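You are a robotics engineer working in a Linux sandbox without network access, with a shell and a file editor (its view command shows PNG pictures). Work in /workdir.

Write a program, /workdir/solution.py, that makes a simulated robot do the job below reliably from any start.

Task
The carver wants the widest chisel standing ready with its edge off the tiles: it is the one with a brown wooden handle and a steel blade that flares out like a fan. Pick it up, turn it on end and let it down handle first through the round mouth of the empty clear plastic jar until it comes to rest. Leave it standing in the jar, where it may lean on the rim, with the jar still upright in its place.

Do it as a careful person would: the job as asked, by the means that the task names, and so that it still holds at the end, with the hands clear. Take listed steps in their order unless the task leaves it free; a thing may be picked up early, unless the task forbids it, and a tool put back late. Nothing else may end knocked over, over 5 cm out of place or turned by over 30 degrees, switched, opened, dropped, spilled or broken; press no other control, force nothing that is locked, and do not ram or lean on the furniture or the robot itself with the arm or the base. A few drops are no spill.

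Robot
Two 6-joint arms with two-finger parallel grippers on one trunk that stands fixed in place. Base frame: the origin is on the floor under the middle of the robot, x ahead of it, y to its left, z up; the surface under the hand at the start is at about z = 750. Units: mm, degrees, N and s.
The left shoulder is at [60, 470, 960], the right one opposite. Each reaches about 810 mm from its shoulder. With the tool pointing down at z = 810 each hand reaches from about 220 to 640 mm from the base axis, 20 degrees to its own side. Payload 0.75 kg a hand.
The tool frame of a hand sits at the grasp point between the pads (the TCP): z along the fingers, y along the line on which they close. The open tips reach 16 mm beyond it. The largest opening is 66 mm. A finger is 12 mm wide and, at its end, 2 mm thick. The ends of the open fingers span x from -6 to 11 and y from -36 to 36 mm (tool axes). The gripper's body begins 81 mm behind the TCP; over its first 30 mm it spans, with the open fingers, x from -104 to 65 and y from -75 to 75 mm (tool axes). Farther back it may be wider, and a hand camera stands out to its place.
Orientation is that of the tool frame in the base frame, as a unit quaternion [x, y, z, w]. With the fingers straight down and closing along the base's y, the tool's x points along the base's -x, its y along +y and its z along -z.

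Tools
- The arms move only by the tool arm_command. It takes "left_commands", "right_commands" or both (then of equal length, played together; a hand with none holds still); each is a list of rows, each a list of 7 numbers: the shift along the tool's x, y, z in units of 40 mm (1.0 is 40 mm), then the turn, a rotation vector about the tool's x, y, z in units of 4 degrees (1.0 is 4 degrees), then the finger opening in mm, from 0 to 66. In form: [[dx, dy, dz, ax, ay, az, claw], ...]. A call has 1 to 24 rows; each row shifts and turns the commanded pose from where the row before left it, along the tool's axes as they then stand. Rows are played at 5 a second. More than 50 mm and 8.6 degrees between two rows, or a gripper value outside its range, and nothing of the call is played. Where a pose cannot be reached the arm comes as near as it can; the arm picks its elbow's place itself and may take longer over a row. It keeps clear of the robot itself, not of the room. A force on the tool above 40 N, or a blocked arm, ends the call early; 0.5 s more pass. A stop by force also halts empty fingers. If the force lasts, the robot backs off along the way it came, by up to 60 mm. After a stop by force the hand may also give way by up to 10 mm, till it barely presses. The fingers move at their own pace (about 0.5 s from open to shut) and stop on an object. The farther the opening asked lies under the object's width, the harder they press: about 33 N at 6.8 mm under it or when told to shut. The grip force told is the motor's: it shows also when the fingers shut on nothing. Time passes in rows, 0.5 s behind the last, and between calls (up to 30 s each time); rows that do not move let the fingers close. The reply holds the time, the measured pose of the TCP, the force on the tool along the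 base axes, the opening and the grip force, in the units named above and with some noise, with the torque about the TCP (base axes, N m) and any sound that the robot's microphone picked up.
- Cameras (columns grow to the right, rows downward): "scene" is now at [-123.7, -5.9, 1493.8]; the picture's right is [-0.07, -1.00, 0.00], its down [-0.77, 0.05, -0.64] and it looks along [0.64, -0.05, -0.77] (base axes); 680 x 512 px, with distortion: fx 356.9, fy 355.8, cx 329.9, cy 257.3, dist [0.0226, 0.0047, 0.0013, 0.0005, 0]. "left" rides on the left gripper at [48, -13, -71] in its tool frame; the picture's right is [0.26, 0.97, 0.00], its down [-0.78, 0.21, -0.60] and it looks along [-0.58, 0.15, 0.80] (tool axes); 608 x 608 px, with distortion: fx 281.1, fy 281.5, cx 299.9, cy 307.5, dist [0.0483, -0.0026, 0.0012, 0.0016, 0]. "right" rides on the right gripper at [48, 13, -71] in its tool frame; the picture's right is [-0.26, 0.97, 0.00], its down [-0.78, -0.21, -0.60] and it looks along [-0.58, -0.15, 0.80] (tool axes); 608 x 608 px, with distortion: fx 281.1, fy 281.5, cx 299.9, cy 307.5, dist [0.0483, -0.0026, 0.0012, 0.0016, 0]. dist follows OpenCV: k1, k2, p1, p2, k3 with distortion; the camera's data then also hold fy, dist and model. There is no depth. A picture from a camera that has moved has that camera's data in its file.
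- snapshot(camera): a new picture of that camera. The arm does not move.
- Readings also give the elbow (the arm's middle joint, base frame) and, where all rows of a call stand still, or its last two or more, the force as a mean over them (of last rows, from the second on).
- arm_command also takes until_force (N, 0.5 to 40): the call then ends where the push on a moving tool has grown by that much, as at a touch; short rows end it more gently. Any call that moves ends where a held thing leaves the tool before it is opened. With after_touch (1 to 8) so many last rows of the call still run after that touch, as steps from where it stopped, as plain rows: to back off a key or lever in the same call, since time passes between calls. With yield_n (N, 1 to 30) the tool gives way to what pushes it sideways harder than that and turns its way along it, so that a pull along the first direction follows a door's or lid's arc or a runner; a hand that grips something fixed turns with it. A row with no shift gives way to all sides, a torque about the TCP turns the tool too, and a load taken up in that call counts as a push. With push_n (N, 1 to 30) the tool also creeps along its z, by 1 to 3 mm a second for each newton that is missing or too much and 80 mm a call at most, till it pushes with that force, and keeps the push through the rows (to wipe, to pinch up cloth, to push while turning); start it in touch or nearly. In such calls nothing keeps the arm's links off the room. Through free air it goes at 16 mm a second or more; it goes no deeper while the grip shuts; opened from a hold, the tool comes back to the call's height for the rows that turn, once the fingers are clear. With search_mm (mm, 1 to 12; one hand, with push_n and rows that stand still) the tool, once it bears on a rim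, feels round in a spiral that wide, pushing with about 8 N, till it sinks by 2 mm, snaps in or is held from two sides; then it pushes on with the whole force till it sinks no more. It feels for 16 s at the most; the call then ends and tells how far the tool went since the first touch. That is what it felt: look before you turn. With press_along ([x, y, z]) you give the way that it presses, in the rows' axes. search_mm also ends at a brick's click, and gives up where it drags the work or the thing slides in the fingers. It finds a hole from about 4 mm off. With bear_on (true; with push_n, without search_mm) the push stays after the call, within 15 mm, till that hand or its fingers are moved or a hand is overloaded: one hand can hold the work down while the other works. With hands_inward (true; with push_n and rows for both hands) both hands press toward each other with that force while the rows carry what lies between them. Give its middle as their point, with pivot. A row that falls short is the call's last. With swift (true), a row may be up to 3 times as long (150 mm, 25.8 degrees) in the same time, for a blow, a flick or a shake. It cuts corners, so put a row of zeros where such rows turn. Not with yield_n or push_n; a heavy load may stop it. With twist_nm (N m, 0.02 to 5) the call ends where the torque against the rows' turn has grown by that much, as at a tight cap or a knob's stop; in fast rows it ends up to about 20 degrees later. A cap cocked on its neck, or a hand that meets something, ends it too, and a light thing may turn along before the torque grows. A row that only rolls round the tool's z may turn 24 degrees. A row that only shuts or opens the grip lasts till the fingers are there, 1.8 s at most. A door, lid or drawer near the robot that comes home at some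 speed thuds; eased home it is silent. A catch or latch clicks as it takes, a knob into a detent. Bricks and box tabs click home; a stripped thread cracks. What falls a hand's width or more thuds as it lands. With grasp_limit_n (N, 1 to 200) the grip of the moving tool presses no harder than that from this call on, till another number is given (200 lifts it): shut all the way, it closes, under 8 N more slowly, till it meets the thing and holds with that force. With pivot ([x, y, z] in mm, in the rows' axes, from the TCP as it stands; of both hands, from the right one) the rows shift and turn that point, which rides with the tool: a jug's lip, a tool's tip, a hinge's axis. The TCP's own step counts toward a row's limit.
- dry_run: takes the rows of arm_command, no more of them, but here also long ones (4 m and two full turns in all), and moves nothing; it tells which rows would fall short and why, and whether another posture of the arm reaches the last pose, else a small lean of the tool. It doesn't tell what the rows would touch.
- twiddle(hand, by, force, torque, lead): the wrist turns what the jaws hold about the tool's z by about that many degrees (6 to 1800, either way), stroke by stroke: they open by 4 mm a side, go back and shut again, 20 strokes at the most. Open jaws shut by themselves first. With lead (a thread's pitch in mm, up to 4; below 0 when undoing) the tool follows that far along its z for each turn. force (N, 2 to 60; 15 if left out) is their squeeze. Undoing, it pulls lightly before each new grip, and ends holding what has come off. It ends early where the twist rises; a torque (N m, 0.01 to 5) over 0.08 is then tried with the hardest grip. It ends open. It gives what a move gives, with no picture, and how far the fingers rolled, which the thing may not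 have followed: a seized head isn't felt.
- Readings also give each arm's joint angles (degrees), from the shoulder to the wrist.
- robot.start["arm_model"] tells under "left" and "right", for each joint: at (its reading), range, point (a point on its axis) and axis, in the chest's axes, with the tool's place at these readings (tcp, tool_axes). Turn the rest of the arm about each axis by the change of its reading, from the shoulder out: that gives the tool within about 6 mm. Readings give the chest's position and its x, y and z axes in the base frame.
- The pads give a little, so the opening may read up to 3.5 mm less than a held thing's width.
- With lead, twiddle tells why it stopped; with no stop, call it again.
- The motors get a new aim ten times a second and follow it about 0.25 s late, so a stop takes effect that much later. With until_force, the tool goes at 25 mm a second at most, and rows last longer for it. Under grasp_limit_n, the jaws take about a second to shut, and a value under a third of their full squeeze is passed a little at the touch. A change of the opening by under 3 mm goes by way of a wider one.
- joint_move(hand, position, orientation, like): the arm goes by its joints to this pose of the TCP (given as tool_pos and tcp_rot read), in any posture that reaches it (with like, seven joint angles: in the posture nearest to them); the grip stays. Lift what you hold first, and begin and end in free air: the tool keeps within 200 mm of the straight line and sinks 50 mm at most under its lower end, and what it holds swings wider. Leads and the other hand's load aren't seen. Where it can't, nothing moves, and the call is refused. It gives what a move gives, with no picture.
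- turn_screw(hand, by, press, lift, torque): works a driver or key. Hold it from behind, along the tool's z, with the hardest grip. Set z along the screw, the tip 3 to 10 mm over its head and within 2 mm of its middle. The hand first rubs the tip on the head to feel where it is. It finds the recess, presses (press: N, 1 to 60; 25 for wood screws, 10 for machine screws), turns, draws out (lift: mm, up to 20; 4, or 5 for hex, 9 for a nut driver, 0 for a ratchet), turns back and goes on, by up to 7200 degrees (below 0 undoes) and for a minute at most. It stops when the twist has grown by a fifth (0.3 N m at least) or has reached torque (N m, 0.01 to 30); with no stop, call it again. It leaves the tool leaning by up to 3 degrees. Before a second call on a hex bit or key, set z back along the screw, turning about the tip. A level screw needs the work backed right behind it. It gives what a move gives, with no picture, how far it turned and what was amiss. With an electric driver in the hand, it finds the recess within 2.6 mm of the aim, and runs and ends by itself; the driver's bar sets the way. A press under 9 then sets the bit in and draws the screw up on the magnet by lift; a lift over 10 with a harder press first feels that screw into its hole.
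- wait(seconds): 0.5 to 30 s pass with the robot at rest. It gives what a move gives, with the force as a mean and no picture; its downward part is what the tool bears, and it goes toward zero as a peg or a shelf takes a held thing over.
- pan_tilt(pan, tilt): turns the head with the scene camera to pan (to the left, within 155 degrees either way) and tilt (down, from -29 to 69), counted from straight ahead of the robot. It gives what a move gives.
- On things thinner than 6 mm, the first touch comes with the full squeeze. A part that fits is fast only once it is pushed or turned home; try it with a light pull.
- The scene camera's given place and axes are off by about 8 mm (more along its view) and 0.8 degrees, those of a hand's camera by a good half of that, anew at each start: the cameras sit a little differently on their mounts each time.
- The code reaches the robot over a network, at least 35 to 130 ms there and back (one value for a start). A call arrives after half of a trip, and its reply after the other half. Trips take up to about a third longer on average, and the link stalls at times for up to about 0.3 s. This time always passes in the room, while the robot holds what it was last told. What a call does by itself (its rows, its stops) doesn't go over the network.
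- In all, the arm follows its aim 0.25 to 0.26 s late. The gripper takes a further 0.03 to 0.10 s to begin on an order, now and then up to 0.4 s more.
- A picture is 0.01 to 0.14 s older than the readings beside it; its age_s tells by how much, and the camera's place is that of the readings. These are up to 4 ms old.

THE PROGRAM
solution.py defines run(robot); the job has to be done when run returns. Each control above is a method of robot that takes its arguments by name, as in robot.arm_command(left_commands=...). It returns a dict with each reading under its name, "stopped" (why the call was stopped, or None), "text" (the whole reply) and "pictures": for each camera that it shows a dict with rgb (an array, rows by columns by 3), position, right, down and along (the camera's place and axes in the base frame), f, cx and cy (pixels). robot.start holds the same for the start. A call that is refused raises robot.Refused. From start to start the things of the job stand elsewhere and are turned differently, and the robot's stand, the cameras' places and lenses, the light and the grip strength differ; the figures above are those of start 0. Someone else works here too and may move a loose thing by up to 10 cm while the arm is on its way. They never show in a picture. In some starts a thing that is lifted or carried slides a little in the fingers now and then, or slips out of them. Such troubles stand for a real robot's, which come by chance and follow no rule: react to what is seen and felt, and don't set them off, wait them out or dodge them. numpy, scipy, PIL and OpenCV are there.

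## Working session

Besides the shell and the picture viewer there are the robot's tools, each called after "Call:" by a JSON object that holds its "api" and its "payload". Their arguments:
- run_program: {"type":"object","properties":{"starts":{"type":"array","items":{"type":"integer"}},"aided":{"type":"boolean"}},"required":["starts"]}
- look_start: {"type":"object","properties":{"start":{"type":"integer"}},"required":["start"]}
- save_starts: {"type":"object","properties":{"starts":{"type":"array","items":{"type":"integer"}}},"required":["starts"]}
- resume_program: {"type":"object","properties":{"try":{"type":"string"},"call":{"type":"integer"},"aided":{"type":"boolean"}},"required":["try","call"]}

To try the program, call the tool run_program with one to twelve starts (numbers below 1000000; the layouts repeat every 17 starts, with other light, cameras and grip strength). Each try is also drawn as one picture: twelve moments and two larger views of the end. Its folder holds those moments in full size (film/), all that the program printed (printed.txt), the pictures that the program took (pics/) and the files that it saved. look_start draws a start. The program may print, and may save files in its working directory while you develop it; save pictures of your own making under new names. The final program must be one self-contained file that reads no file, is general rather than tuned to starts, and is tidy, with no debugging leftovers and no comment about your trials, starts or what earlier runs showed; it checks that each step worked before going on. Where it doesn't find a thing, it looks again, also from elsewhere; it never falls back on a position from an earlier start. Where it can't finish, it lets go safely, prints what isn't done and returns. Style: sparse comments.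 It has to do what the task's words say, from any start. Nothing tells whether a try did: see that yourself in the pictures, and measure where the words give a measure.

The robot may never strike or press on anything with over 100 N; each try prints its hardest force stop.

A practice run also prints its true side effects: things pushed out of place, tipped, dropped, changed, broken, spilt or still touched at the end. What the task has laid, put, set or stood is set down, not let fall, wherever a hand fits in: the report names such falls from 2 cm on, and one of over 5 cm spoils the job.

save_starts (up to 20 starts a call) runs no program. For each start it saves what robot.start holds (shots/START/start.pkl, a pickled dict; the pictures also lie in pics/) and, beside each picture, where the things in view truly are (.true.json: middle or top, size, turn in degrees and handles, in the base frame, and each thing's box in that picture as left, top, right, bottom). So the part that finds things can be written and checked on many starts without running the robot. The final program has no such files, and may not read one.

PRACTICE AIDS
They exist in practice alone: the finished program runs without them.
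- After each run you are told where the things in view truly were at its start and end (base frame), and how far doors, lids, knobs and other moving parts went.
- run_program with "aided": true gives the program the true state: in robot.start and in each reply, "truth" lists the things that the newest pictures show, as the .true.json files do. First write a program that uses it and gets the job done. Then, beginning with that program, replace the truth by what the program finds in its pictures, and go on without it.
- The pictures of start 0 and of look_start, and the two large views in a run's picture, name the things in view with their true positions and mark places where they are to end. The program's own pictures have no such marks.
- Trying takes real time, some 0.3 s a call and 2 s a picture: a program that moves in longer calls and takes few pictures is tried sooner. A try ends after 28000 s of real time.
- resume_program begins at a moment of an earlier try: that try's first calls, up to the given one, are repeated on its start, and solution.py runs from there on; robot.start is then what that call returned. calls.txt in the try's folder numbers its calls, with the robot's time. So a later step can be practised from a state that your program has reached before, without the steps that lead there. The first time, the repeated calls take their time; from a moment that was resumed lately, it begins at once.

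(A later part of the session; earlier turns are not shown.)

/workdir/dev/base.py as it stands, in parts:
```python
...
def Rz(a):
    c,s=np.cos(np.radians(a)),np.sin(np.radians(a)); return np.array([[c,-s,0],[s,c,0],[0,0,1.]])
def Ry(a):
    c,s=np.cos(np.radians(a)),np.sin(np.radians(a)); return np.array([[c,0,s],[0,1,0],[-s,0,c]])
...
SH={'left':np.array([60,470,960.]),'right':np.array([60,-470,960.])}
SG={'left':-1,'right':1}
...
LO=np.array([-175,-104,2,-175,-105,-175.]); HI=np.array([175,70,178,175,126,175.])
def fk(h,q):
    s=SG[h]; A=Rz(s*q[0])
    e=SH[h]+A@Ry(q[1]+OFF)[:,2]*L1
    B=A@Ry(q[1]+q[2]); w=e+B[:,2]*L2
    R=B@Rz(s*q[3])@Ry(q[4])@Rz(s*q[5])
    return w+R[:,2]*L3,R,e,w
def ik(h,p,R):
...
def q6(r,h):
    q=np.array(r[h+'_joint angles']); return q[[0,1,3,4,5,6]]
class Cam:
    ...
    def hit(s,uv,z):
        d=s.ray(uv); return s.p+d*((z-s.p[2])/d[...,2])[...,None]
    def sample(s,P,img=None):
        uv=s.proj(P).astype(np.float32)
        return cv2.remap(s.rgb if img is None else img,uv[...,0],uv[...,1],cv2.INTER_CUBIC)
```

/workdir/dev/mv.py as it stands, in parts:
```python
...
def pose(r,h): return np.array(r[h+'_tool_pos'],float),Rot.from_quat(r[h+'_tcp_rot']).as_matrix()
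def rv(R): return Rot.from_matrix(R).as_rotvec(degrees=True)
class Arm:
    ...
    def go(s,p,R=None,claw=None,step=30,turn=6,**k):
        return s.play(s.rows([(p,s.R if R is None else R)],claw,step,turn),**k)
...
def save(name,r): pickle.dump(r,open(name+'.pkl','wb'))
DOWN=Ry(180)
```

View /workdir/m0.png

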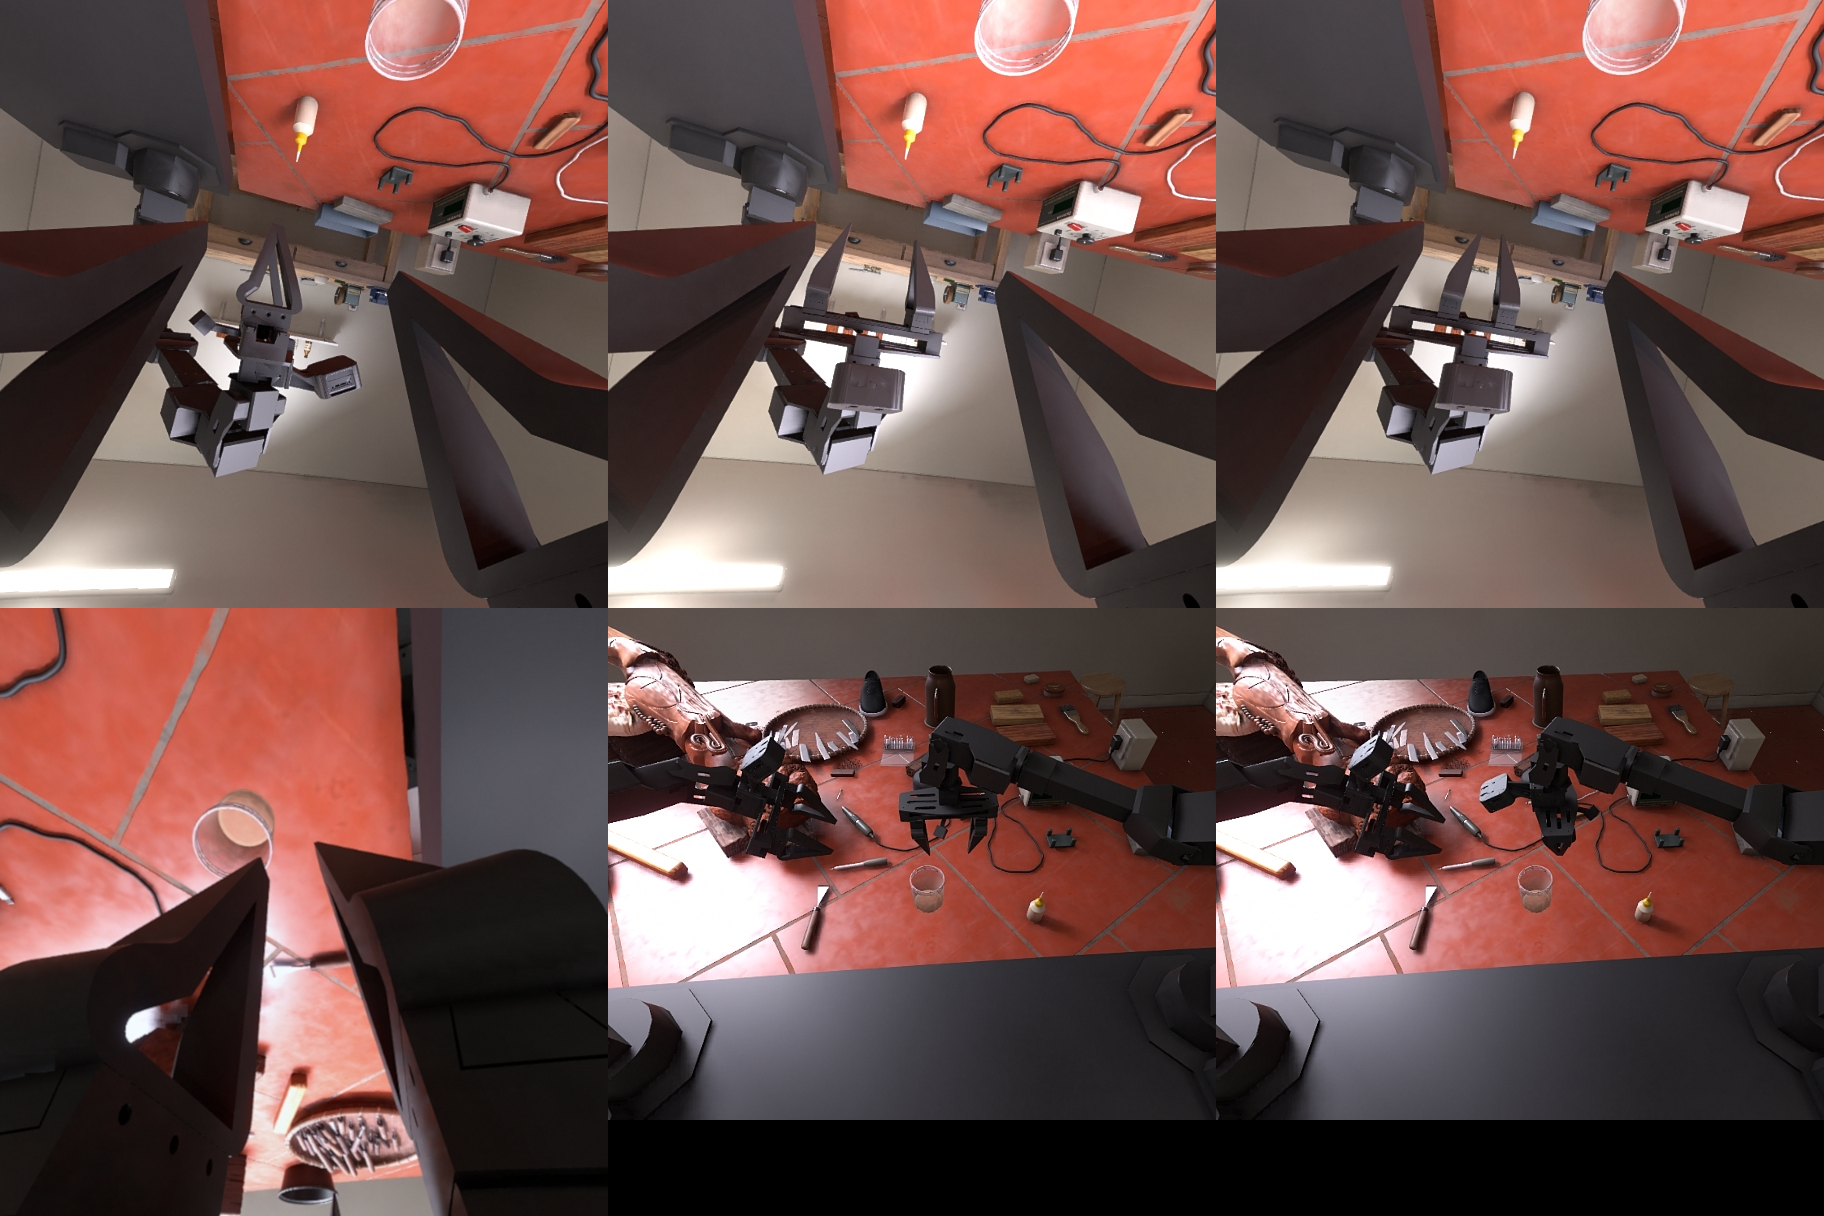

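```bash
cd /workdir/dev && cat > t2.py <<'EOF'
from mv import *
from PIL import Image
r=pickle.load(open('../runs/002_start0/a.pkl','rb'))
c=Cam(r['pictures']['left']); p,R=pose(r,'right')
out=[]
for y in (35,0):
    X,Z=np.meshgrid(np.arange(-130,100,.3),np.arange(-200,50,.3))
    im=c.sample(np.stack([X,0*X+y,Z],-1)@R.T+p)
    im=(255*(im/255.)**.6).astype(np.uint8)
    for k in range(-120,100,20): im[:,int((k+130)/.3)]=(0,255,0) if k==0 else im[:,int((k+130)/.3)]//2+(0,60,0)
    for k in range(-200,50,20): im[int((k+200)/.3)]=(0,255,0) if k==0 else im[int((k+200)/.3)]//2+(0,60,0)
    out.append(im)
Image.fromarray(np.hstack(out)).save('../m0.png')
# platform edge
r=pickle.load(open('../runs/002_start0/as.pkl','rb')); s=Cam(r['pictures']['scene'])
r=pickle.load(open('../runs/002_start0/cr.pkl','rb')); w=Cam(r['pictures']['right'])
for z in (800,810,820,830,840):
    print(z,s.hit([[0,380],[300,361],[560,343]],z).round(0).tolist(),w.hit([[440,20],[440,230],[412,20],[422,230]],z).round(0).tolist())
EOF
python3 t2.py
```

```text
Traceback (most recent call last):
  File "/workdir/dev/t2.py", line 4, in <module>
    c=Cam(r['pictures']['left']); p,R=pose(r,'right')
                                      ~~~~^^^^^^^^^^^
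  File "/workdir/dev/mv.py", line 3, in pose
    def pose(r,h): return np.array(r[h+'_tool_pos'],float),Rot.from_quat(r[h+'_tcp_rot']).as_matrix()
                                   ~^^^^^^^^^^^^^^^
KeyError: 'right_tool_pos'
```

View /workdir/m0.png

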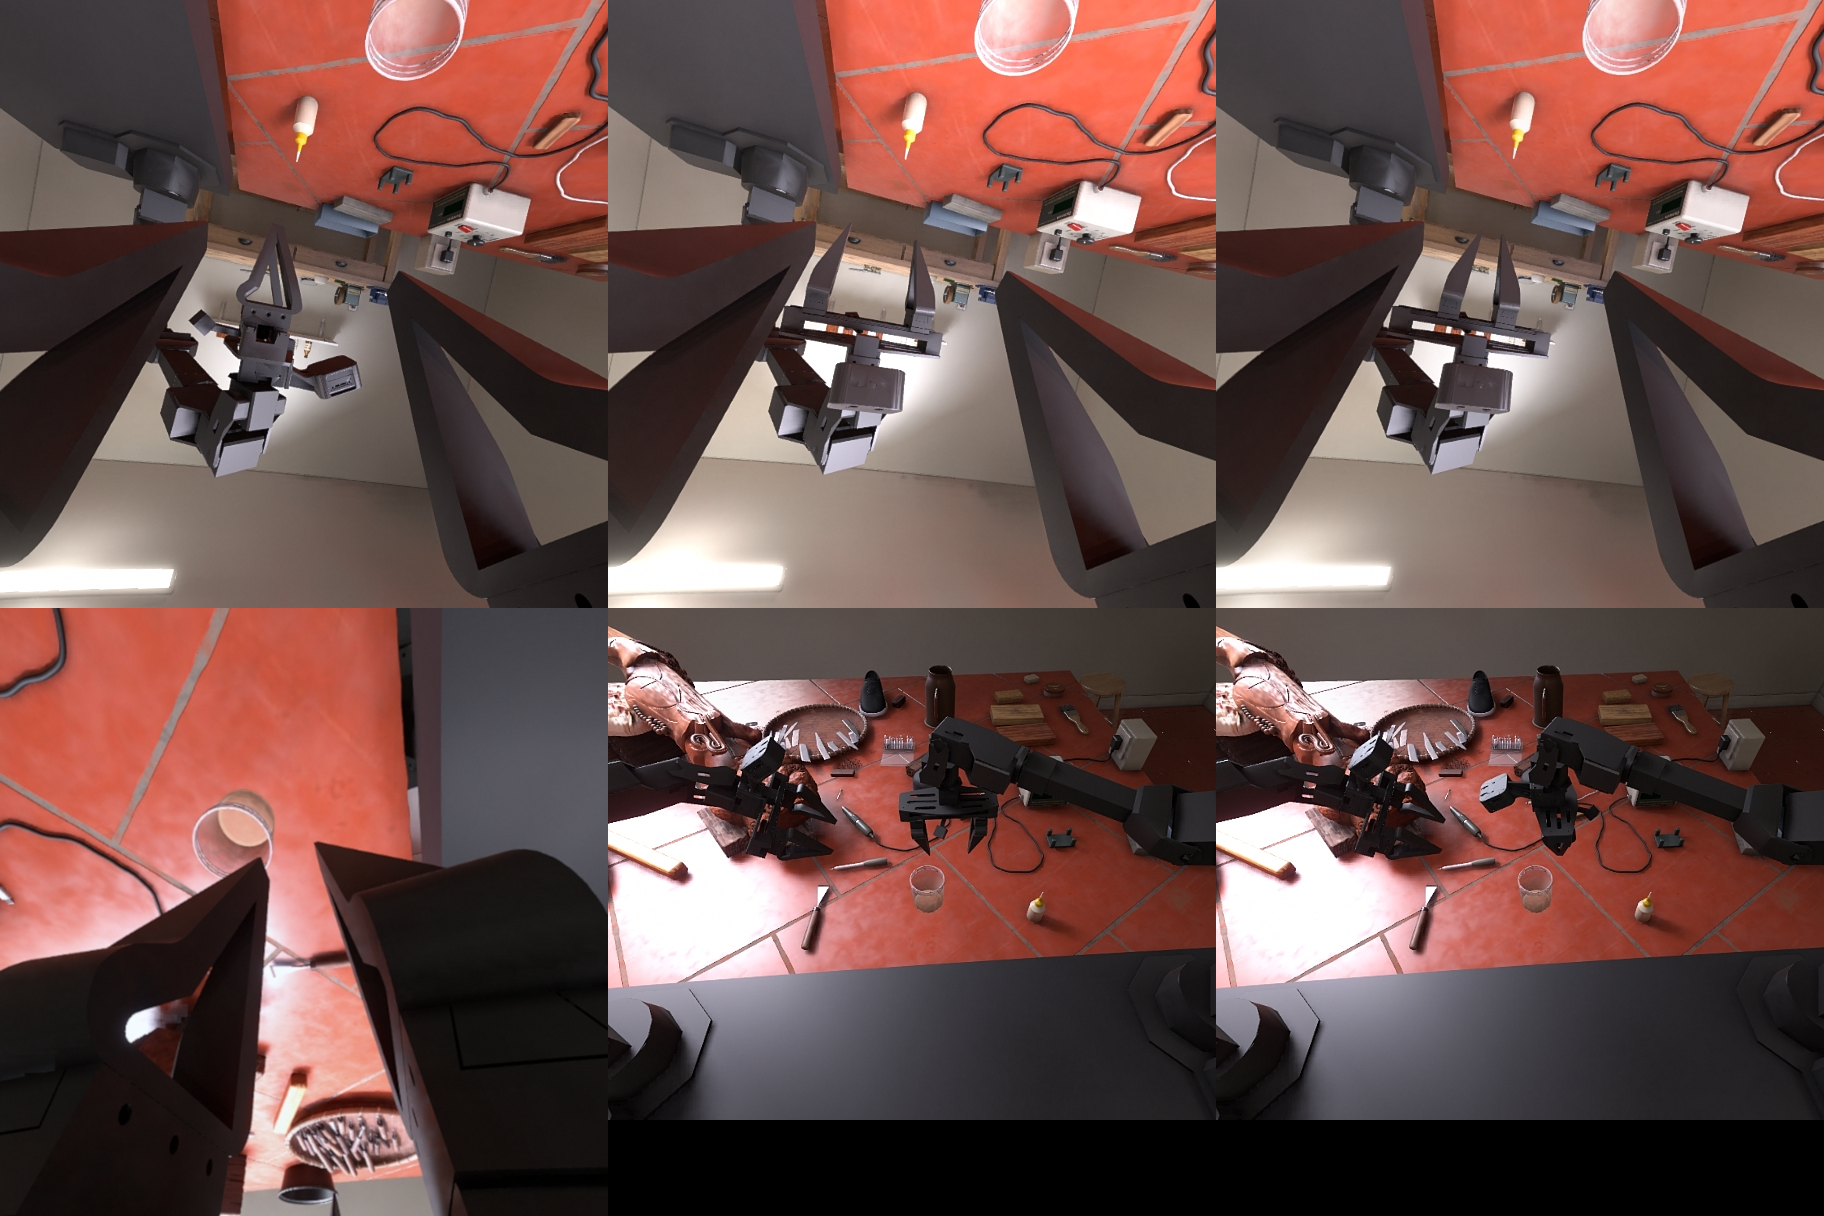

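```bash
cd /workdir/dev && sed -i "s/p,R=pose(r,'right')/print(r.keys(),r['text']); p,R=np.array([300.1,-56.9,1039.7]),DOWN/" t2.py && python3 t2.py
```

```text
dict_keys(['stopped', 'text', 'taken', 'truth', 'pictures']) taken
800 [[191.0, 610.0, 800.0], [183.0, 33.0, 800.0], [187.0, -509.0, 800.0]] [[170.0, -123.0, 800.0], [163.0, 49.0, 800.0], [191.0, -129.0, 800.0], [182.0, 43.0, 800.0]]
810 [[187.0, 601.0, 810.0], [179.0, 33.0, 810.0], [183.0, -502.0, 810.0]] [[174.0, -122.0, 810.0], [167.0, 44.0, 810.0], [194.0, -128.0, 810.0], [185.0, 39.0, 810.0]]
820 [[182.0, 593.0, 820.0], [175.0, 32.0, 820.0], [178.0, -495.0, 820.0]] [[178.0, -122.0, 820.0], [171.0, 39.0, 820.0], [197.0, -127.0, 820.0], [189.0, 34.0, 820.0]]
830 [[178.0, 584.0, 830.0], [170.0, 31.0, 830.0], [174.0, -487.0, 830.0]] [[182.0, -121.0, 830.0], [175.0, 34.0, 830.0], [200.0, -126.0, 830.0], [192.0, 29.0, 830.0]]
840 [[173.0, 575.0, 840.0], [166.0, 31.0, 840.0], [169.0, -480.0, 840.0]] [[185.0, -120.0, 840.0], [179.0, 29.0, 840.0], [203.0, -126.0, 840.0], [196.0, 24.0, 840.0]]
```

View /workdir/m0.png

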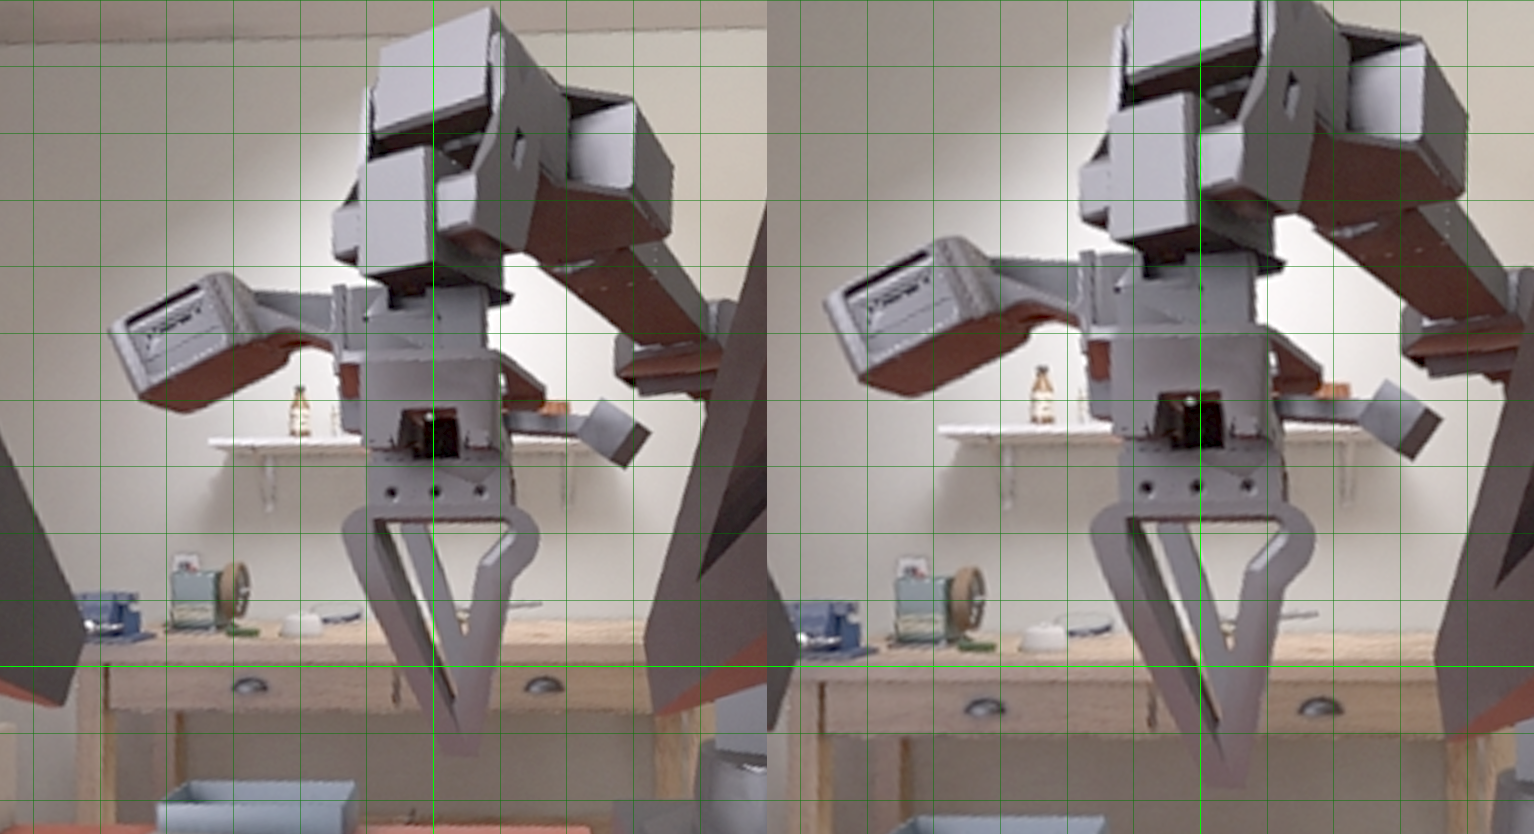

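```bash
cd /workdir && cat > solution.py <<'EOF'
import sys; sys.path.insert(0,'/workdir/dev')
from mv import *
def run(robot):
    L=Arm(robot,'left'); R=Arm(robot,'right')
    R.go([300,-400,1050])
    L.go([350,200,1000])
    def ok(path):
        p,Q=L.p,L.R
        rows=L.rows(path,step=1000,turn=1000); L.p,L.R=p,Q
        r=robot.dry_run(left_commands=rows)
        return r
    r=ok([([350,200,900],DOWN)]); print(r)
    for name,Q in [('y',DOWN),('x',Rz(90)@DOWN),('flip',Rz(-170)@DOWN)]:
        for z in (767,790,820):
            lo,hi=150,330
            for _ in range(6):
                m=(lo+hi)/2
                r=ok([([330,200,z],Q),([m,200,z],Q)])
                if 'short' in r['text']: lo=m; t=r
                else: hi=m
            print(name,z,lo,hi,t['text'])
    lo,hi=780,950
    for _ in range(7):
        m=(lo+hi)/2
        r=ok([([120,150,1000],DOWN),([120,150,m],DOWN)])
        if 'short' in r['text']: lo=m; t=r
        else: hi=m
    print('top',lo,hi,t)
EOF
```

```text
(no output)
```

Call:
{"api": "run_program", "payload": {"starts": [0], "aided": true}}

```text
start 0: the program ran to its end; ended at 12 s after 64 calls; force stops 0; side effects: none; picture: runs/003_start0/film.png
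truly, at the start (base frame, mm): extra wide flat chisel middle [356.0, 253.0, 759.0], turned -6.0 degrees; plastic jar top [380.0, -18.0, 753.0], turned -90.0 degrees; plastic jar middle [380.0, -18.0, 797.0], turned -90.0 degrees; glue bottle middle [320.0, -268.0, 799.0], turned -90.0 degrees; rough prop block middle [659.0, 549.0, 772.0], turned -143.0 degrees; rough prop block middle [689.0, 386.0, 772.0], turned -149.0 degrees; marking scriber middle [506.0, 163.0, 759.0], turned 98.0 degrees; wooden mallet middle [580.0, 744.0, 768.0], turned -119.0 degrees
truly, at the end (base frame, mm): extra wide flat chisel middle [356.0, 253.0, 759.0], turned -6.0 degrees; glue bottle middle [320.0, -268.0, 799.0], turned -90.0 degrees; marking scriber middle [506.0, 163.0, 759.0], turned 98.0 degrees; plastic jar middle [380.0, -18.0, 797.0], turned -90.0 degrees; handpiece rest middle [560.0, -400.0, 765.0], turned -90.0 degrees; rotary handpiece middle [676.0, 181.0, 763.0], turned 126.0 degrees; collet ring middle [676.0, 181.0, 763.0], turned to -0.0 degrees (shut 0.0, open 60.0)
truly, parts that move: collet ring turns from 0 (shut) to 60 (open) degrees: -0 at the start, -0 to -0 on the way, -0 at the end
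re reaches the last pose from here; it does with the tool turned by [-11.0, 11.0, 0.0] degrees about the base axes)
flip 767 206.25 209.0625 left hand would fall short: row 2 (row 2: the arm would meet the robot's body; short by 4.0 mm and 0.0 degrees; no clear posture reaches the last pose from here; it does with the tool turned by [-12.0, 9.0, 0.0] degrees about the base axes)
flip 790 200.625 203.4375 left hand would fall short: row 2 (row 2: the arm would meet the robot's body; short by 5.0 mm and 0.0 degrees; no clear posture reaches the last pose from here; it does with the tool turned by [15.0, 3.0, 0.0] degrees about the base axes)
flip 820 189.375 192.1875 left hand would fall short: row 2 (row 2: the arm would meet the robot's body; short by 4.0 mm and 0.0 degrees; no clear posture reaches the last pose from here; it does with the tool turned by [15.0, 3.0, 0.0] degrees about the base axes)
top 850.390625 851.71875 {'stopped': None, 'text': "left hand would fall short: row 2 (row 2: the arm would meet the robot's body; short by 3.0 mm and 0.0 degrees; no clear posture reaches the last pose from here)", 'left hand would fall short': "row 2 (row 2: the arm would meet the robot's body; short by 3.0 mm and 0.0 degrees; no clear posture reaches the last pose from here)", 'truth': [{'name': 'extra wide flat chisel', 'centre': [356.0, 253.0, 759.0], 'size': [177.0, 30.0, 19.0], 'yaw': -6.0, 'tilt': 0, 'foot_top_z': [749.0, 769.0]}, {'name': 'plastic jar', 'top': [380.0, -18.0, 753.0], 'size': [44.0, 44.0], 'yaw': -90.0}, {'name': 'glue bottle', 'centre': [320.0, -268.0, 799.0], 'size': [35.0, 35.0, 98.0], 'yaw': -90.0, 'tilt': 0, 'foot_top_z': [750.0, 848.0]}, {'name': 'marking scriber', 'centre': [506.0, 163.0, 759.0], 'size': [154.0, 18.0, 18.0], 'yaw': 98.0, 'tilt':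 9, 'foot_top_z': [749.0, 769.0]}, {'name': 'plastic jar', 'centre': [380.0, -18.0, 797.0], 'size': [76.0, 74.0, 94.0], 'yaw': -90.0, 'tilt': 0, 'foot_top_z': [750.0, 844.0]}, {'name': 'handpiece rest', 'centre': [560.0, -400.0, 765.0], 'size': [70.0, 50.0, 30.0], 'yaw': -90.0, 'tilt': 0, 'foot_top_z': [750.0, 780.0]}, {'name': 'rotary handpiece', 'centre': [676.0, 181.0, 763.0], 'size': [29.0, 27.0, 156.0], 'yaw': 126.0, 'tilt': 91, 'foot_top_z': [748.0, 779.0]}, {'name': 'collet ring', 'centre': [676.0, 181.0, 763.0], 'handles': [[676.0, 180.0, 763.0]], 'moves': 'turns', 'axis': [0.81, 0.59, -0.02], 'pivot': [676.0, 180.0, 763.0], 'now': -0.0, 'shut_open': [0.0, 60.0]}], 'pictures': {}}
```

```bash
cd /workdir && cat runs/003_start0/printed.txt | cut -c1-300
```

```text
right t 3.2 cmd [ 300. -400. 1050.] err [ 3.9  2.6 -2.6] [1.  0.5 0.1] F [12.1, 4.8, 2.6] w 65.8 0.1 q [ 16.1 -19.2 112.3   0.5  87.7  15.9] []
left t 5.6 cmd [ 350.  200. 1000.] err [-2.6  3.7  0.9] [ 0.6 -0.1 -0. ] F [-11.2, 11.9, -3.2] w 66.0 0.1 q [42.9  7.6 91.8 -0.1 81.5 42.8] []
{'stopped': None, 'text': 'every row is in reach', 'every row is in reach': '', 'truth': [{'name': 'extra wide flat chisel', 'centre': [356.0, 253.0, 759.0], 'size': [177.0, 30.0, 19.0], 'yaw': -6.0, 'tilt': 0, 'foot_top_z': [749.0, 769.0]}, {'name': 'plastic jar', 'top': [380.0, -18.0, 753.0], 'siz
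y 767 197.8125 200.625 left hand would fall short: row 2 (row 2: the arm would meet the robot's body; short by 4.0 mm and 0.0 degrees; no clear posture reaches the last pose from here; it does with the tool turned by [-11.0, 11.0, 0.0] degrees about the base axes)
y 790 195.0 197.8125 left hand would fall short: row 2 (row 2: the arm would meet the robot's body; short by 4.0 mm and 0.0 degrees; no clear posture reaches the last pose from here; it does with the tool turned by [-11.0, 11.0, 0.0] degrees about the base axes)
y 820 183.75 186.5625 left hand would fall short: row 2 (row 2: the arm would meet the robot's body; short by 4.0 mm and 0.0 degrees; no clear posture reaches the last pose from here)
x 767 231.5625 234.375 left hand would fall short: row 2 (row 2: the arm would meet the robot's body; short by 3.0 mm and 0.0 degrees; no clear posture reaches the last pose from here; it does with the tool turned by [-11.0, 11.0, 0.0] degrees about the base axes)
x 790 228.75 231.5625 left hand would fall short: row 2 (row 2: the arm would meet the robot's body; short by 4.0 mm and 0.0 degrees; no clear posture reaches the last pose from here; it does with the tool turned by [-11.0, 11.0, 0.0] degrees about the base axes)
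x 820 217.5 220.3125 left hand would fall short: row 2 (row 2: the arm would meet the robot's body; short by 5.0 mm and 0.0 degrees; no clear posture reaches the last pose from here; it does with the tool turned by [-11.0, 11.0, 0.0] degrees about the base axes)
flip 767 206.25 209.0625 left hand would fall short: row 2 (row 2: the arm would meet the robot's body; short by 4.0 mm and 0.0 degrees; no clear posture reaches the last pose from here; it does with the tool turned by [-12.0, 9.0, 0.0] degrees about the base axes)
flip 790 200.625 203.4375 left hand would fall short: row 2 (row 2: the arm would meet the robot's body; short by 5.0 mm and 0.0 degrees; no clear posture reaches the last pose from here; it does with the tool turned by [15.0, 3.0, 0.0] degrees about the base axes)
flip 820 189.375 192.1875 left hand would fall short: row 2 (row 2: the arm would meet the robot's body; short by 4.0 mm and 0.0 degrees; no clear posture reaches the last pose from here; it does with the tool turned by [15.0, 3.0, 0.0] degrees about the base axes)
top 850.390625 851.71875 {'stopped': None, 'text': "left hand would fall short: row 2 (row 2: the arm would meet the robot's body; short by 3.0 mm and 0.0 degrees; no clear posture reaches the last pose from here)", 'left hand would fall short': "row 2 (row 2: the arm would meet the robot's body; sh
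```

```bash
cd /workdir/dev && cat > plan.py <<'EOF'
from base import *
UP=np.array([0,0,1.]); TABLE=750.; RIM=844.; AXIS=759.5; GRIP_AT=101.
def turn(axis,deg): return Rot.from_rotvec(np.asarray(axis,float)*deg,degrees=True).as_matrix()
def finger_points(w):
    return np.array([(a*min(5+.33*(16-z),28),b*(w/2+2+.2*(16-z)),z) for z in (16,0,-20,-50,-75) for a in (-1,1) for b in (-1,1)])
BODY=np.array([(x,y,z) for x in (-27,27) for y in (-75,-38,0,38,75) for z in (-80,-110)]
  +[(x,y,z) for x in (45,66) for y in (-25,25) for z in (-64,-82)]
  +[(x,y,z) for x,z in ((-104,-108),(-88,-83),(-60,-95),(-70,-130)) for y in (-35,0,35)]
  +[(x,y,z) for x in (-32,32) for y in (-32,32) for z in (-150,-200,-230)],float)
def gap_platform(P):
    a,b=P[...,0]-176,P[...,2]-833
    return np.where((a>0)&(b>0),np.hypot(a,b),np.maximum(a,b))
def gap_post(P,xy,r,top):
    a,b=np.hypot(P[...,0]-xy[0],P[...,1]-xy[1])-r,P[...,2]-top
    return np.where((a>0)&(b>0),np.hypot(a,b),np.maximum(a,b))
def gaps(p,R,w,jar):
    B=BODY@R.T+p; A=np.vstack([B,finger_points(w)@R.T+p])
    return B[:,2].min()-TABLE,gap_platform(A).min(),gap_post(A,jar,38,RIM).min()
def posture(h,p,R,margin=8):
    out=[q for q in ik(h,p,R) if (q>LO+margin).all() and (q<HI-margin).all() and abs(q[4])>18 and q[2]>28]
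    return out
def grasp_pose(butt,u,f,al,ro):
    z=-UP*np.cos(np.radians(al))-u*np.sin(np.radians(al))
    y=np.cross(-UP,-f*u); R=turn(u,ro)@np.array([np.cross(y,z),y,z]).T
    return butt+GRIP_AT*u-R[:,2]*9,R
def place_R(f,th,az):
    z=Rz(az)@np.array([np.cos(np.radians(th)),0,-np.sin(np.radians(th))])
    y=f*(Rz(az)@np.array([0,-1.,0]))
    return np.array([np.cross(y,z),y,z]).T
if __name__=='__main__':
  import json
  print(place_R(1,30,0).round(2))
  for i in range(17):
    T=json.load(open(f'../shots/{i}/pics/000_scene.true.json'))['things']
    c=[t for t in T if 'chisel' in t['name']][0]; jar=np.array([t for t in T if 'jar' in t['name'] and 'centre' in t][0]['centre'])
    u=Rz(c['yaw'])[:,0]; butt=np.array([*c['centre'][:2],AXIS])-88.5*u
    print(i,c['centre'][:2],c['yaw'],jar[:2])
    for h in SH:
      for f in (1,-1):
        s=''
        for al in (0,10,20,25,30,35):
          best=None
          for ro in (0,8,-8,15,-15):
            p,R=grasp_pose(butt,u,f,al,ro)
            g=min(gaps(p,R,45,jar))
            if posture(h,p,R) and posture(h,p+UP*100,R) and g>15: best=ro; break
          if best is None: continue
          azs=[]
          for az in range(-180,180,15):
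            R=place_R(f,max(al,20),az); p=np.array([jar[0],jar[1],857.])
            if posture(h,p,R) and posture(h,p+UP*60,R) and posture(h,p+UP*130,R) and min(gaps(p,R,45,jar)[:2])>20: azs.append(az)
          if azs: s+=f' a{al}r{best}({len(azs)})'
        if s: print('    ',h,f,s)
EOF
python3 plan.py
```

```text
[[ 0.5   0.    0.87]
 [ 0.   -1.    0.  ]
 [ 0.87  0.   -0.5 ]]
0 [356.0, 253.0] -6.0 [380. -18.]
     left 1  a0r0(9) a10r0(9) a20r0(9) a25r0(8) a30r0(9) a35r0(9)
     left -1  a0r0(9) a10r0(9) a20r0(9) a25r0(8) a30r0(9) a35r0(9)
1 [372.0, 331.0] 139.0 [480. -12.]
     left 1  a0r0(6) a10r0(6) a20r8(6) a25r8(6) a30r8(6) a35r8(6)
     left -1  a0r0(6) a10r0(6) a20r8(6) a25r8(6) a30r8(6) a35r8(6)
2 [253.0, 47.0] -96.0 [430. -42.]
     left 1  a0r0(6) a10r-8(6) a20r-15(6)
     left -1  a0r0(6) a10r-8(6) a20r-15(6)
     right 1  a0r0(10) a10r-8(10) a20r-15(10) a25r-15(9)
     right -1  a0r0(10) a10r-8(10) a20r-15(10) a25r-15(9)
3 [290.0, 134.0] -118.0 [430.  42.]
     left 1  a0r0(10) a10r0(10) a20r-8(10) a25r-8(9) a30r-15(9) a35r-15(10)
     left -1  a0r0(10) a10r0(10) a20r0(10) a25r-8(9) a30r-8(9) a35r-8(10)
     right 1  a20r-15(6) a25r-15(6) a30r-15(6) a35r-15(6)
     right -1  a20r0(6) a25r-8(6) a30r-8(6) a35r-8(6)
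4 [318.0, -112.0] 179.0 [ 430. -349.]
     right 1  a0r0(14) a10r0(14)
     right -1  a0r0(15) a10r0(15) a20r0(15) a25r0(15) a30r0(15) a35r0(15)
5 [379.0, 10.0] 12.0 [ 377. -100.]
     left 1  a0r-8(6) a10r-8(6) a20r-8(6) a25r-15(5)
     left -1  a0r-8(6) a10r-8(6) a20r-8(6) a25r-15(5)
6 [377.0, 176.0] 92.0 [ 380. -149.]
     left 1  a0r0(3) a10r0(3) a20r0(3) a25r0(3) a30r0(3) a35r0(3)
     left -1  a0r0(3) a10r0(3) a20r0(3) a25r0(3) a30r0(3) a35r0(3)
7 [402.0, 121.0] -168.0 [ 416. -100.]
     left 1  a0r0(5) a10r0(5) a20r0(5) a25r0(5) a30r0(5) a35r0(5)
     left -1  a0r0(5) a10r0(5) a20r0(5) a25r0(5) a30r0(5) a35r0(5)
     right 1  a35r-15(12)
     right -1  a35r-15(12)
8 [303.0, 300.0] 144.0 [380. 117.]
     left 1  a0r8(13) a10r15(13)
     left -1  a0r0(14) a10r15(14) a20r15(14) a25r15(14) a30r15(13) a35r15(13)
9 [371.0, 88.0] 63.0 [ 336. -100.]
     left 1  a0r0(4) a10r0(4) a20r0(4) a25r0(4) a30r0(4) a35r0(4)
     left -1  a0r0(6) a10r0(6) a20r0(6) a25r0(6) a30r0(6) a35r0(7)
10 [263.0, 64.0] 100.0 [ 430. -176.]
     left 1  a0r0(2) a10r8(2) a20r8(2) a25r15(2)
     left -1  a0r0(2) a10r8(2) a20r8(2) a25r15(2) a35r15(1)
11 [249.0, 86.0] -82.0 [380. -37.]
     left 1  a0r0(8) a10r-8(8) a20r-8(8) a25r-8(8)
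     left -1  a0r0(8) a10r-8(8) a20r-8(8) a25r-8(8)
     right 1  a0r0(12) a10r-8(12) a20r-8(12) a25r-8(10)
     right -1  a0r0(12) a10r-8(12) a20r-8(12) a25r-8(10)
12 [317.0, 145.0] 129.0 [ 380. -116.]
     left 1  a0r15(5) a10r15(5) a20r15(5)
     left -1  a0r0(5) a10r0(5) a20r15(5)
13 [450.0, -6.0] -87.0 [ 430. -216.]
     right 1  a0r8(13) a10r0(13) a20r0(13) a25r8(14)
     right -1  a0r8(14) a10r0(14) a20r0(14) a25r0(14) a30r0(13) a35r0(14)
14 [238.0, 287.0] -110.0 [380. 149.]
     left 1  a0r-8(14)
     left -1  a0r-8(15) a10r-8(15) a20r-15(15)
15 [348.0, -61.0] 171.0 [ 430. -337.]
     right 1  a0r0(14) a10r0(14) a20r0(14)
     right -1  a0r0(15) a10r0(15) a20r0(15) a25r0(15) a30r0(14) a35r0(15)
16 [419.0, 27.0] 163.0 [480. -69.]
     left 1  a0r0(4) a10r0(4) a20r0(4) a25r0(4) a30r0(4) a35r0(4)
     left -1  a0r8(4) a10r0(4) a20r0(4) a25r0(4) a30r0(4) a35r0(4)
     right 1  a10r-8(9) a20r-8(9) a25r-8(10) a30r-8(9) a35r-8(9)
     right -1  a10r-8(9) a20r-8(9) a25r-8(10) a30r-8(9) a35r-8(9)
```

```bash
cd /workdir/dev && sed -i 's/np.array(\[0,-1.,0\])/np.array([0,1.,0])/' plan.py && cat > aided.py <<'EOF'
from mv import *
from plan import *
import itertools
class Hand:
    def __init__(s,robot,h,st): s.robot,s.h,s.st,s.claw=robot,h,st,66
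    @property
    def r(s): return s.st['r']
    def pose(s): return pose(s.r,s.h)
    def rows(s,poses,step=30,turn=6):
        rows=[]; p,R=s.pose()
        for p2,R2 in poses:
            w=rv(R.T@R2); n=max(1,int(np.ceil(max(np.linalg.norm(p2-p)/step,np.linalg.norm(w)/turn)))); d=(p2-p)/n
            for i in range(n):
                rows.append([*map(float,R.T@d/40),*map(float,w/n/4),float(s.claw)])
                R=R@Rot.from_rotvec(w/n,degrees=True).as_matrix()
            p=p2
        return rows
    def play(s,rows,tag='',**k):
        for i in range(0,len(rows),24):
            s.st['r']=s.robot.arm_command(**{s.h+'_commands':rows[i:i+24]},**k)
            if s.r['stopped']: print('STOP',s.r['stopped']); break
        r=s.r
        print(f"{tag:8s}",s.h[0],r['time'],r[s.h+'_tool_pos'],'F',r[s.h+'_force'],'w',r[s.h+'_grip_width'],r[s.h+'_gripper_force'],'q',q6(r,s.h).round(0),[ (k,v) for k,v in r.items() if 'sound' in k or 'short' in k or 'heard' in k])
    def go(s,p,R,tag='',fix=1,step=30,**k):
        s.play(s.rows([(p,R)],step),tag,**k)
        for _ in range(fix):
            if np.linalg.norm(s.pose()[0]-p)>2: s.play(s.rows([(p,R)]),' fix')
        print('      err',(s.pose()[0]-p).round(1),rv(s.pose()[1]@R.T).round(1))
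    def goq(s,q,tag=''):
        q0=q6(s.r,s.h); n=int(np.abs(q-q0).max()/5)+1
        s.play(s.rows([fk(s.h,q0+(q-q0)*(i+1)/n)[:2] for i in range(n)],45,8),tag)
    def shift(s,d,tag='',n=1,**k):
        R=s.pose()[1]; s.play([[*map(float,R.T@np.array(d)/40/n),0,0,0,s.claw]]*n,tag,**k)
    def grip(s,w,tag='grip',**k):
        s.claw=w; s.play([[0,0,0,0,0,0,w]]*2,tag,**k)
def run(robot):
    st={'r':robot.start}; H={h:Hand(robot,h,st) for h in SH}; log=[]
    def truth(T):
        c=[t for t in T if 'chisel' in t['name']]; j=[t for t in T if 'jar' in t['name'] and 'centre' in t]
        return c[0] if c else None,j[0] if j else None
    def snap(cam,tag):
        r=robot.snapshot(camera=cam); log.append(dict(tag=tag,cam=cam,pic=r['pictures'][cam],truth=r['truth'],r={k:v for k,v in st['r'].items() if k!='pictures'}))
        c,j=truth(r['truth'])
        if c: print('   true',tag,c['centre'],c['yaw'],c['tilt'],c['foot_top_z'],j and (j['centre'],j['tilt']))
        return c,j
    try:
        for h in H: H[h].goq(ik(h,np.array([300,-SG[h]*520,1050.]),DOWN)[0],'park')
        st['r']=robot.pan_tilt(pan=0,tilt=55)
        c,j=snap('scene','survey')
        jar=np.array(j['centre']); u=Rz(c['yaw'])[:,0]; butt=np.array([*c['centre'][:2],AXIS])-88.5*u
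        best=None
        for h,f,al,ro in itertools.product(SH,(-1,1),(30,25,20,10,0),(0,8,-8,15,-15)):
            p,R=grasp_pose(butt,u,f,al,ro); qs=posture(h,p,R)
            if not qs or not posture(h,p-R[:,2]*110,R) or min(gaps(p,R,45,jar))<15: continue
            for az in range(-180,180,15):
                R2=place_R(f,max(al,25),az); p2=np.array([jar[0],jar[1],857.])
                q2=[posture(h,p2+UP*d,R2) for d in (0,60,130)]
                if not all(q2) or min(gaps(p2,R2,45,jar)[:2])<20: continue
                for q in q2[2]:
                    if q[4]*qs[0][4]<0: continue
                    cost=(30-al)+abs(ro)+10*(f>0)+np.abs(q-qs[0]).sum()/30+max(0,45-q[2])/2+max(0,45-qs[0][2])/2+max(0,35-abs(q[4]))/2
                    if best is None or cost<best[0]: best=(cost,h,f,al,ro,az,q)
        print(best); _,h,f,al,ro,az,q2=best; A=H[h]; o='left' if h=='right' else 'right'
        snap(h,'park')
        p,R=grasp_pose(butt,u,f,al,ro); z=R[:,2]
        A.goq(posture(h,p-z*110+UP*60,R)[0],'over'); A.go(p-z*110,R,'h110')
        c,j=snap(h,'h110'); snap('scene','h110')
        jar=np.array(j['centre']) if j else jar; u=Rz(c['yaw'])[:,0]; butt=np.array([*c['centre'][:2],AXIS])-88.5*u
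        p,R=grasp_pose(butt,u,f,al,ro); z=R[:,2]
        A.go(p-z*70,R,'h70'); snap(h,'h70')
        A.go(p-z*35,R,'h35'); snap(h,'h35')
        A.claw=50; A.go(p-z*12,R,'h12',fix=0); snap(h,'h12')
        for k in range(8):
            A.shift(-UP*3,'down')
            if A.pose()[0][2]<p[2]-3: break
        snap(h,'h0')
        A.grip(0); snap(h,'shut')
        A.shift(UP*50,'lift',3); snap(h,'lift')
        A.shift(UP*110,'lift',4)
        R2=place_R(f,max(al,25),az); p2=np.array([jar[0],jar[1],857.]); fw=Rz(az)[:,0]
        qq=[q for q in ik(h,p2+UP*130-fw*70,R2) if q[4]*q2[4]>0][0]
        A.goq(qq,'carry'); snap(h,'near'); c,j=snap('scene','near')
        A.go(p2+UP*130,R2,'above'); snap(h,'above'); c,j=snap('scene','above')
        jar=np.array(j['centre'])
        d=jar[:2]-SH[o][:2]; a=np.degrees(np.arctan2(d[1],d[0])); Ro=place_R(1,50,a); po=np.array([jar[0],jar[1],960])-Rz(a)[:,0]*170
        if posture(o,po,Ro): H[o].goq(posture(o,po,Ro)[0],'observe')
        c,j=snap(o,'above')
        Rc=Rz(c['yaw'])@Ry(-c['tilt'])
        P,_=A.pose(); P=P+np.array([*(jar[:2]-c['centre'][:2]),0])
        A.go(P-UP*60,R2,'in',fix=0); snap(h,'in'); snap(o,'in'); c,j=snap('scene','in')
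        A.shift(-UP*(c['foot_top_z'][0]-753-12),'in',4)
        for k in range(10):
            A.shift(-UP*3,'down'); c,j=truth(A.r['truth']); print('        ',c['foot_top_z'],c['tilt'],j['centre'],j['tilt'])
            if c['foot_top_z'][0]<=753 and k>6: break
        snap(h,'bottom'); snap(o,'bottom'); snap('scene','bottom')
        A.grip(24); snap(o,'open24'); A.grip(40); snap(o,'open40')
        A.shift(-A.pose()[1][:,2]*60+UP*10,'back',4); snap(h,'back'); snap(o,'back')
        A.shift(-A.pose()[1][:,2]*40+UP*60,'back',4); snap(h,'end'); snap('scene','end')
    finally: save('log',log)
EOF
cat > ../solution.py <<'EOF'
import sys; sys.path.insert(0,'/workdir/dev')
from aided import run
EOF
```

```text
(no output)
```

Call:
{"api": "run_program", "payload": {"starts": [0], "aided": true}}

```text
start 0: the program crashed; ended at 7 s after 4 calls; force stops 0; side effects: none; picture: runs/004_start0/film.png
truly, at the start (base frame, mm): extra wide flat chisel middle [356.0, 253.0, 759.0], turned -6.0 degrees; plastic jar top [380.0, -18.0, 753.0], turned -90.0 degrees; plastic jar middle [380.0, -18.0, 797.0], turned -90.0 degrees; glue bottle middle [320.0, -268.0, 799.0], turned -90.0 degrees; rough prop block middle [659.0, 549.0, 772.0], turned -143.0 degrees; rough prop block middle [689.0, 386.0, 772.0], turned -149.0 degrees; marking scriber middle [506.0, 163.0, 759.0], turned 98.0 degrees; wooden mallet middle [580.0, 744.0, 768.0], turned -119.0 degrees
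truly, at the end (base frame, mm): extra wide flat chisel middle [356.0, 253.0, 759.0], turned -6.0 degrees; plastic jar top [380.0, -18.0, 753.0], turned -90.0 degrees; glue bottle middle [320.0, -268.0, 799.0], turned -90.0 degrees; handpiece rest middle [560.0, -400.0, 765.0], turned -90.0 degrees; large whetstone middle [580.0, -630.0, 764.0], turned -10.0 degrees; whetstone soaking trough middle [560.0, -725.0, 777.0], turned 0.0 degrees
park     l 1.6 [303.9, 520.7, 1048.5] F [11.7, 0.9, 4.7] w 66.0 0.0 q [-12. -21. 113.   0.  88. -12.] []
park     r 5.6 [299.5, -519.4, 1045.9] F [11.8, -2.2, 6.9] w 65.8 0.0 q [-13. -21. 114.   1.  88. -13.] []
   true survey [356.0, 253.0, 759.0] -6.0 0 [749.0, 769.0] None
Traceback (most recent call last):
  File "/workdir/dev/aided.py", line 50, in run
    jar=np.array(j['centre']); u=Rz(c['yaw'])[:,0]; butt=np.array([*c['centre'][:2],AXIS])-88.5*u
                 ~^^^^^^^^^^
TypeError: 'NoneType' object is not subscriptable
```

```bash
cd /workdir && cat runs/004_start0/printed.txt | cut -c1-200
```

```text
park     l 1.6 [303.9, 520.7, 1048.5] F [11.7, 0.9, 4.7] w 66.0 0.0 q [-12. -21. 113.   0.  88. -12.] []
park     r 5.6 [299.5, -519.4, 1045.9] F [11.8, -2.2, 6.9] w 65.8 0.0 q [-13. -21. 114.   1.  88. -13.] []
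   true survey [356.0, 253.0, 759.0] -6.0 0 [749.0, 769.0] None
Traceback (most recent call last):
  File "/workdir/dev/aided.py", line 50, in run
    jar=np.array(j['centre']); u=Rz(c['yaw'])[:,0]; butt=np.array([*c['centre'][:2],AXIS])-88.5*u
                 ~^^^^^^^^^^
TypeError: 'NoneType' object is not subscriptable
```

```bash
cd /workdir/dev && python3 - <<'EOF'
s=open('aided.py').read()
s=s.replace("""        return c[0] if c else None,j[0] if j else None""","""        j+=[dict(centre=t['top'],tilt=None) for t in T if 'jar' in t['name'] and 'top' in t]
        return c[0] if c else None,j[0] if j else None""")
s=s.replace("print('        ',c['foot_top_z'],c['tilt'],j['centre'],j['tilt'])\n            if c['foot_top_z'][0]<=753 and k>6: break","c,j=snap(o,'down')\n            if c['foot_top_z'][0]<=753 and k>5: break")
open('aided.py','w').write(s)
EOF
```

```text
(no output)
```

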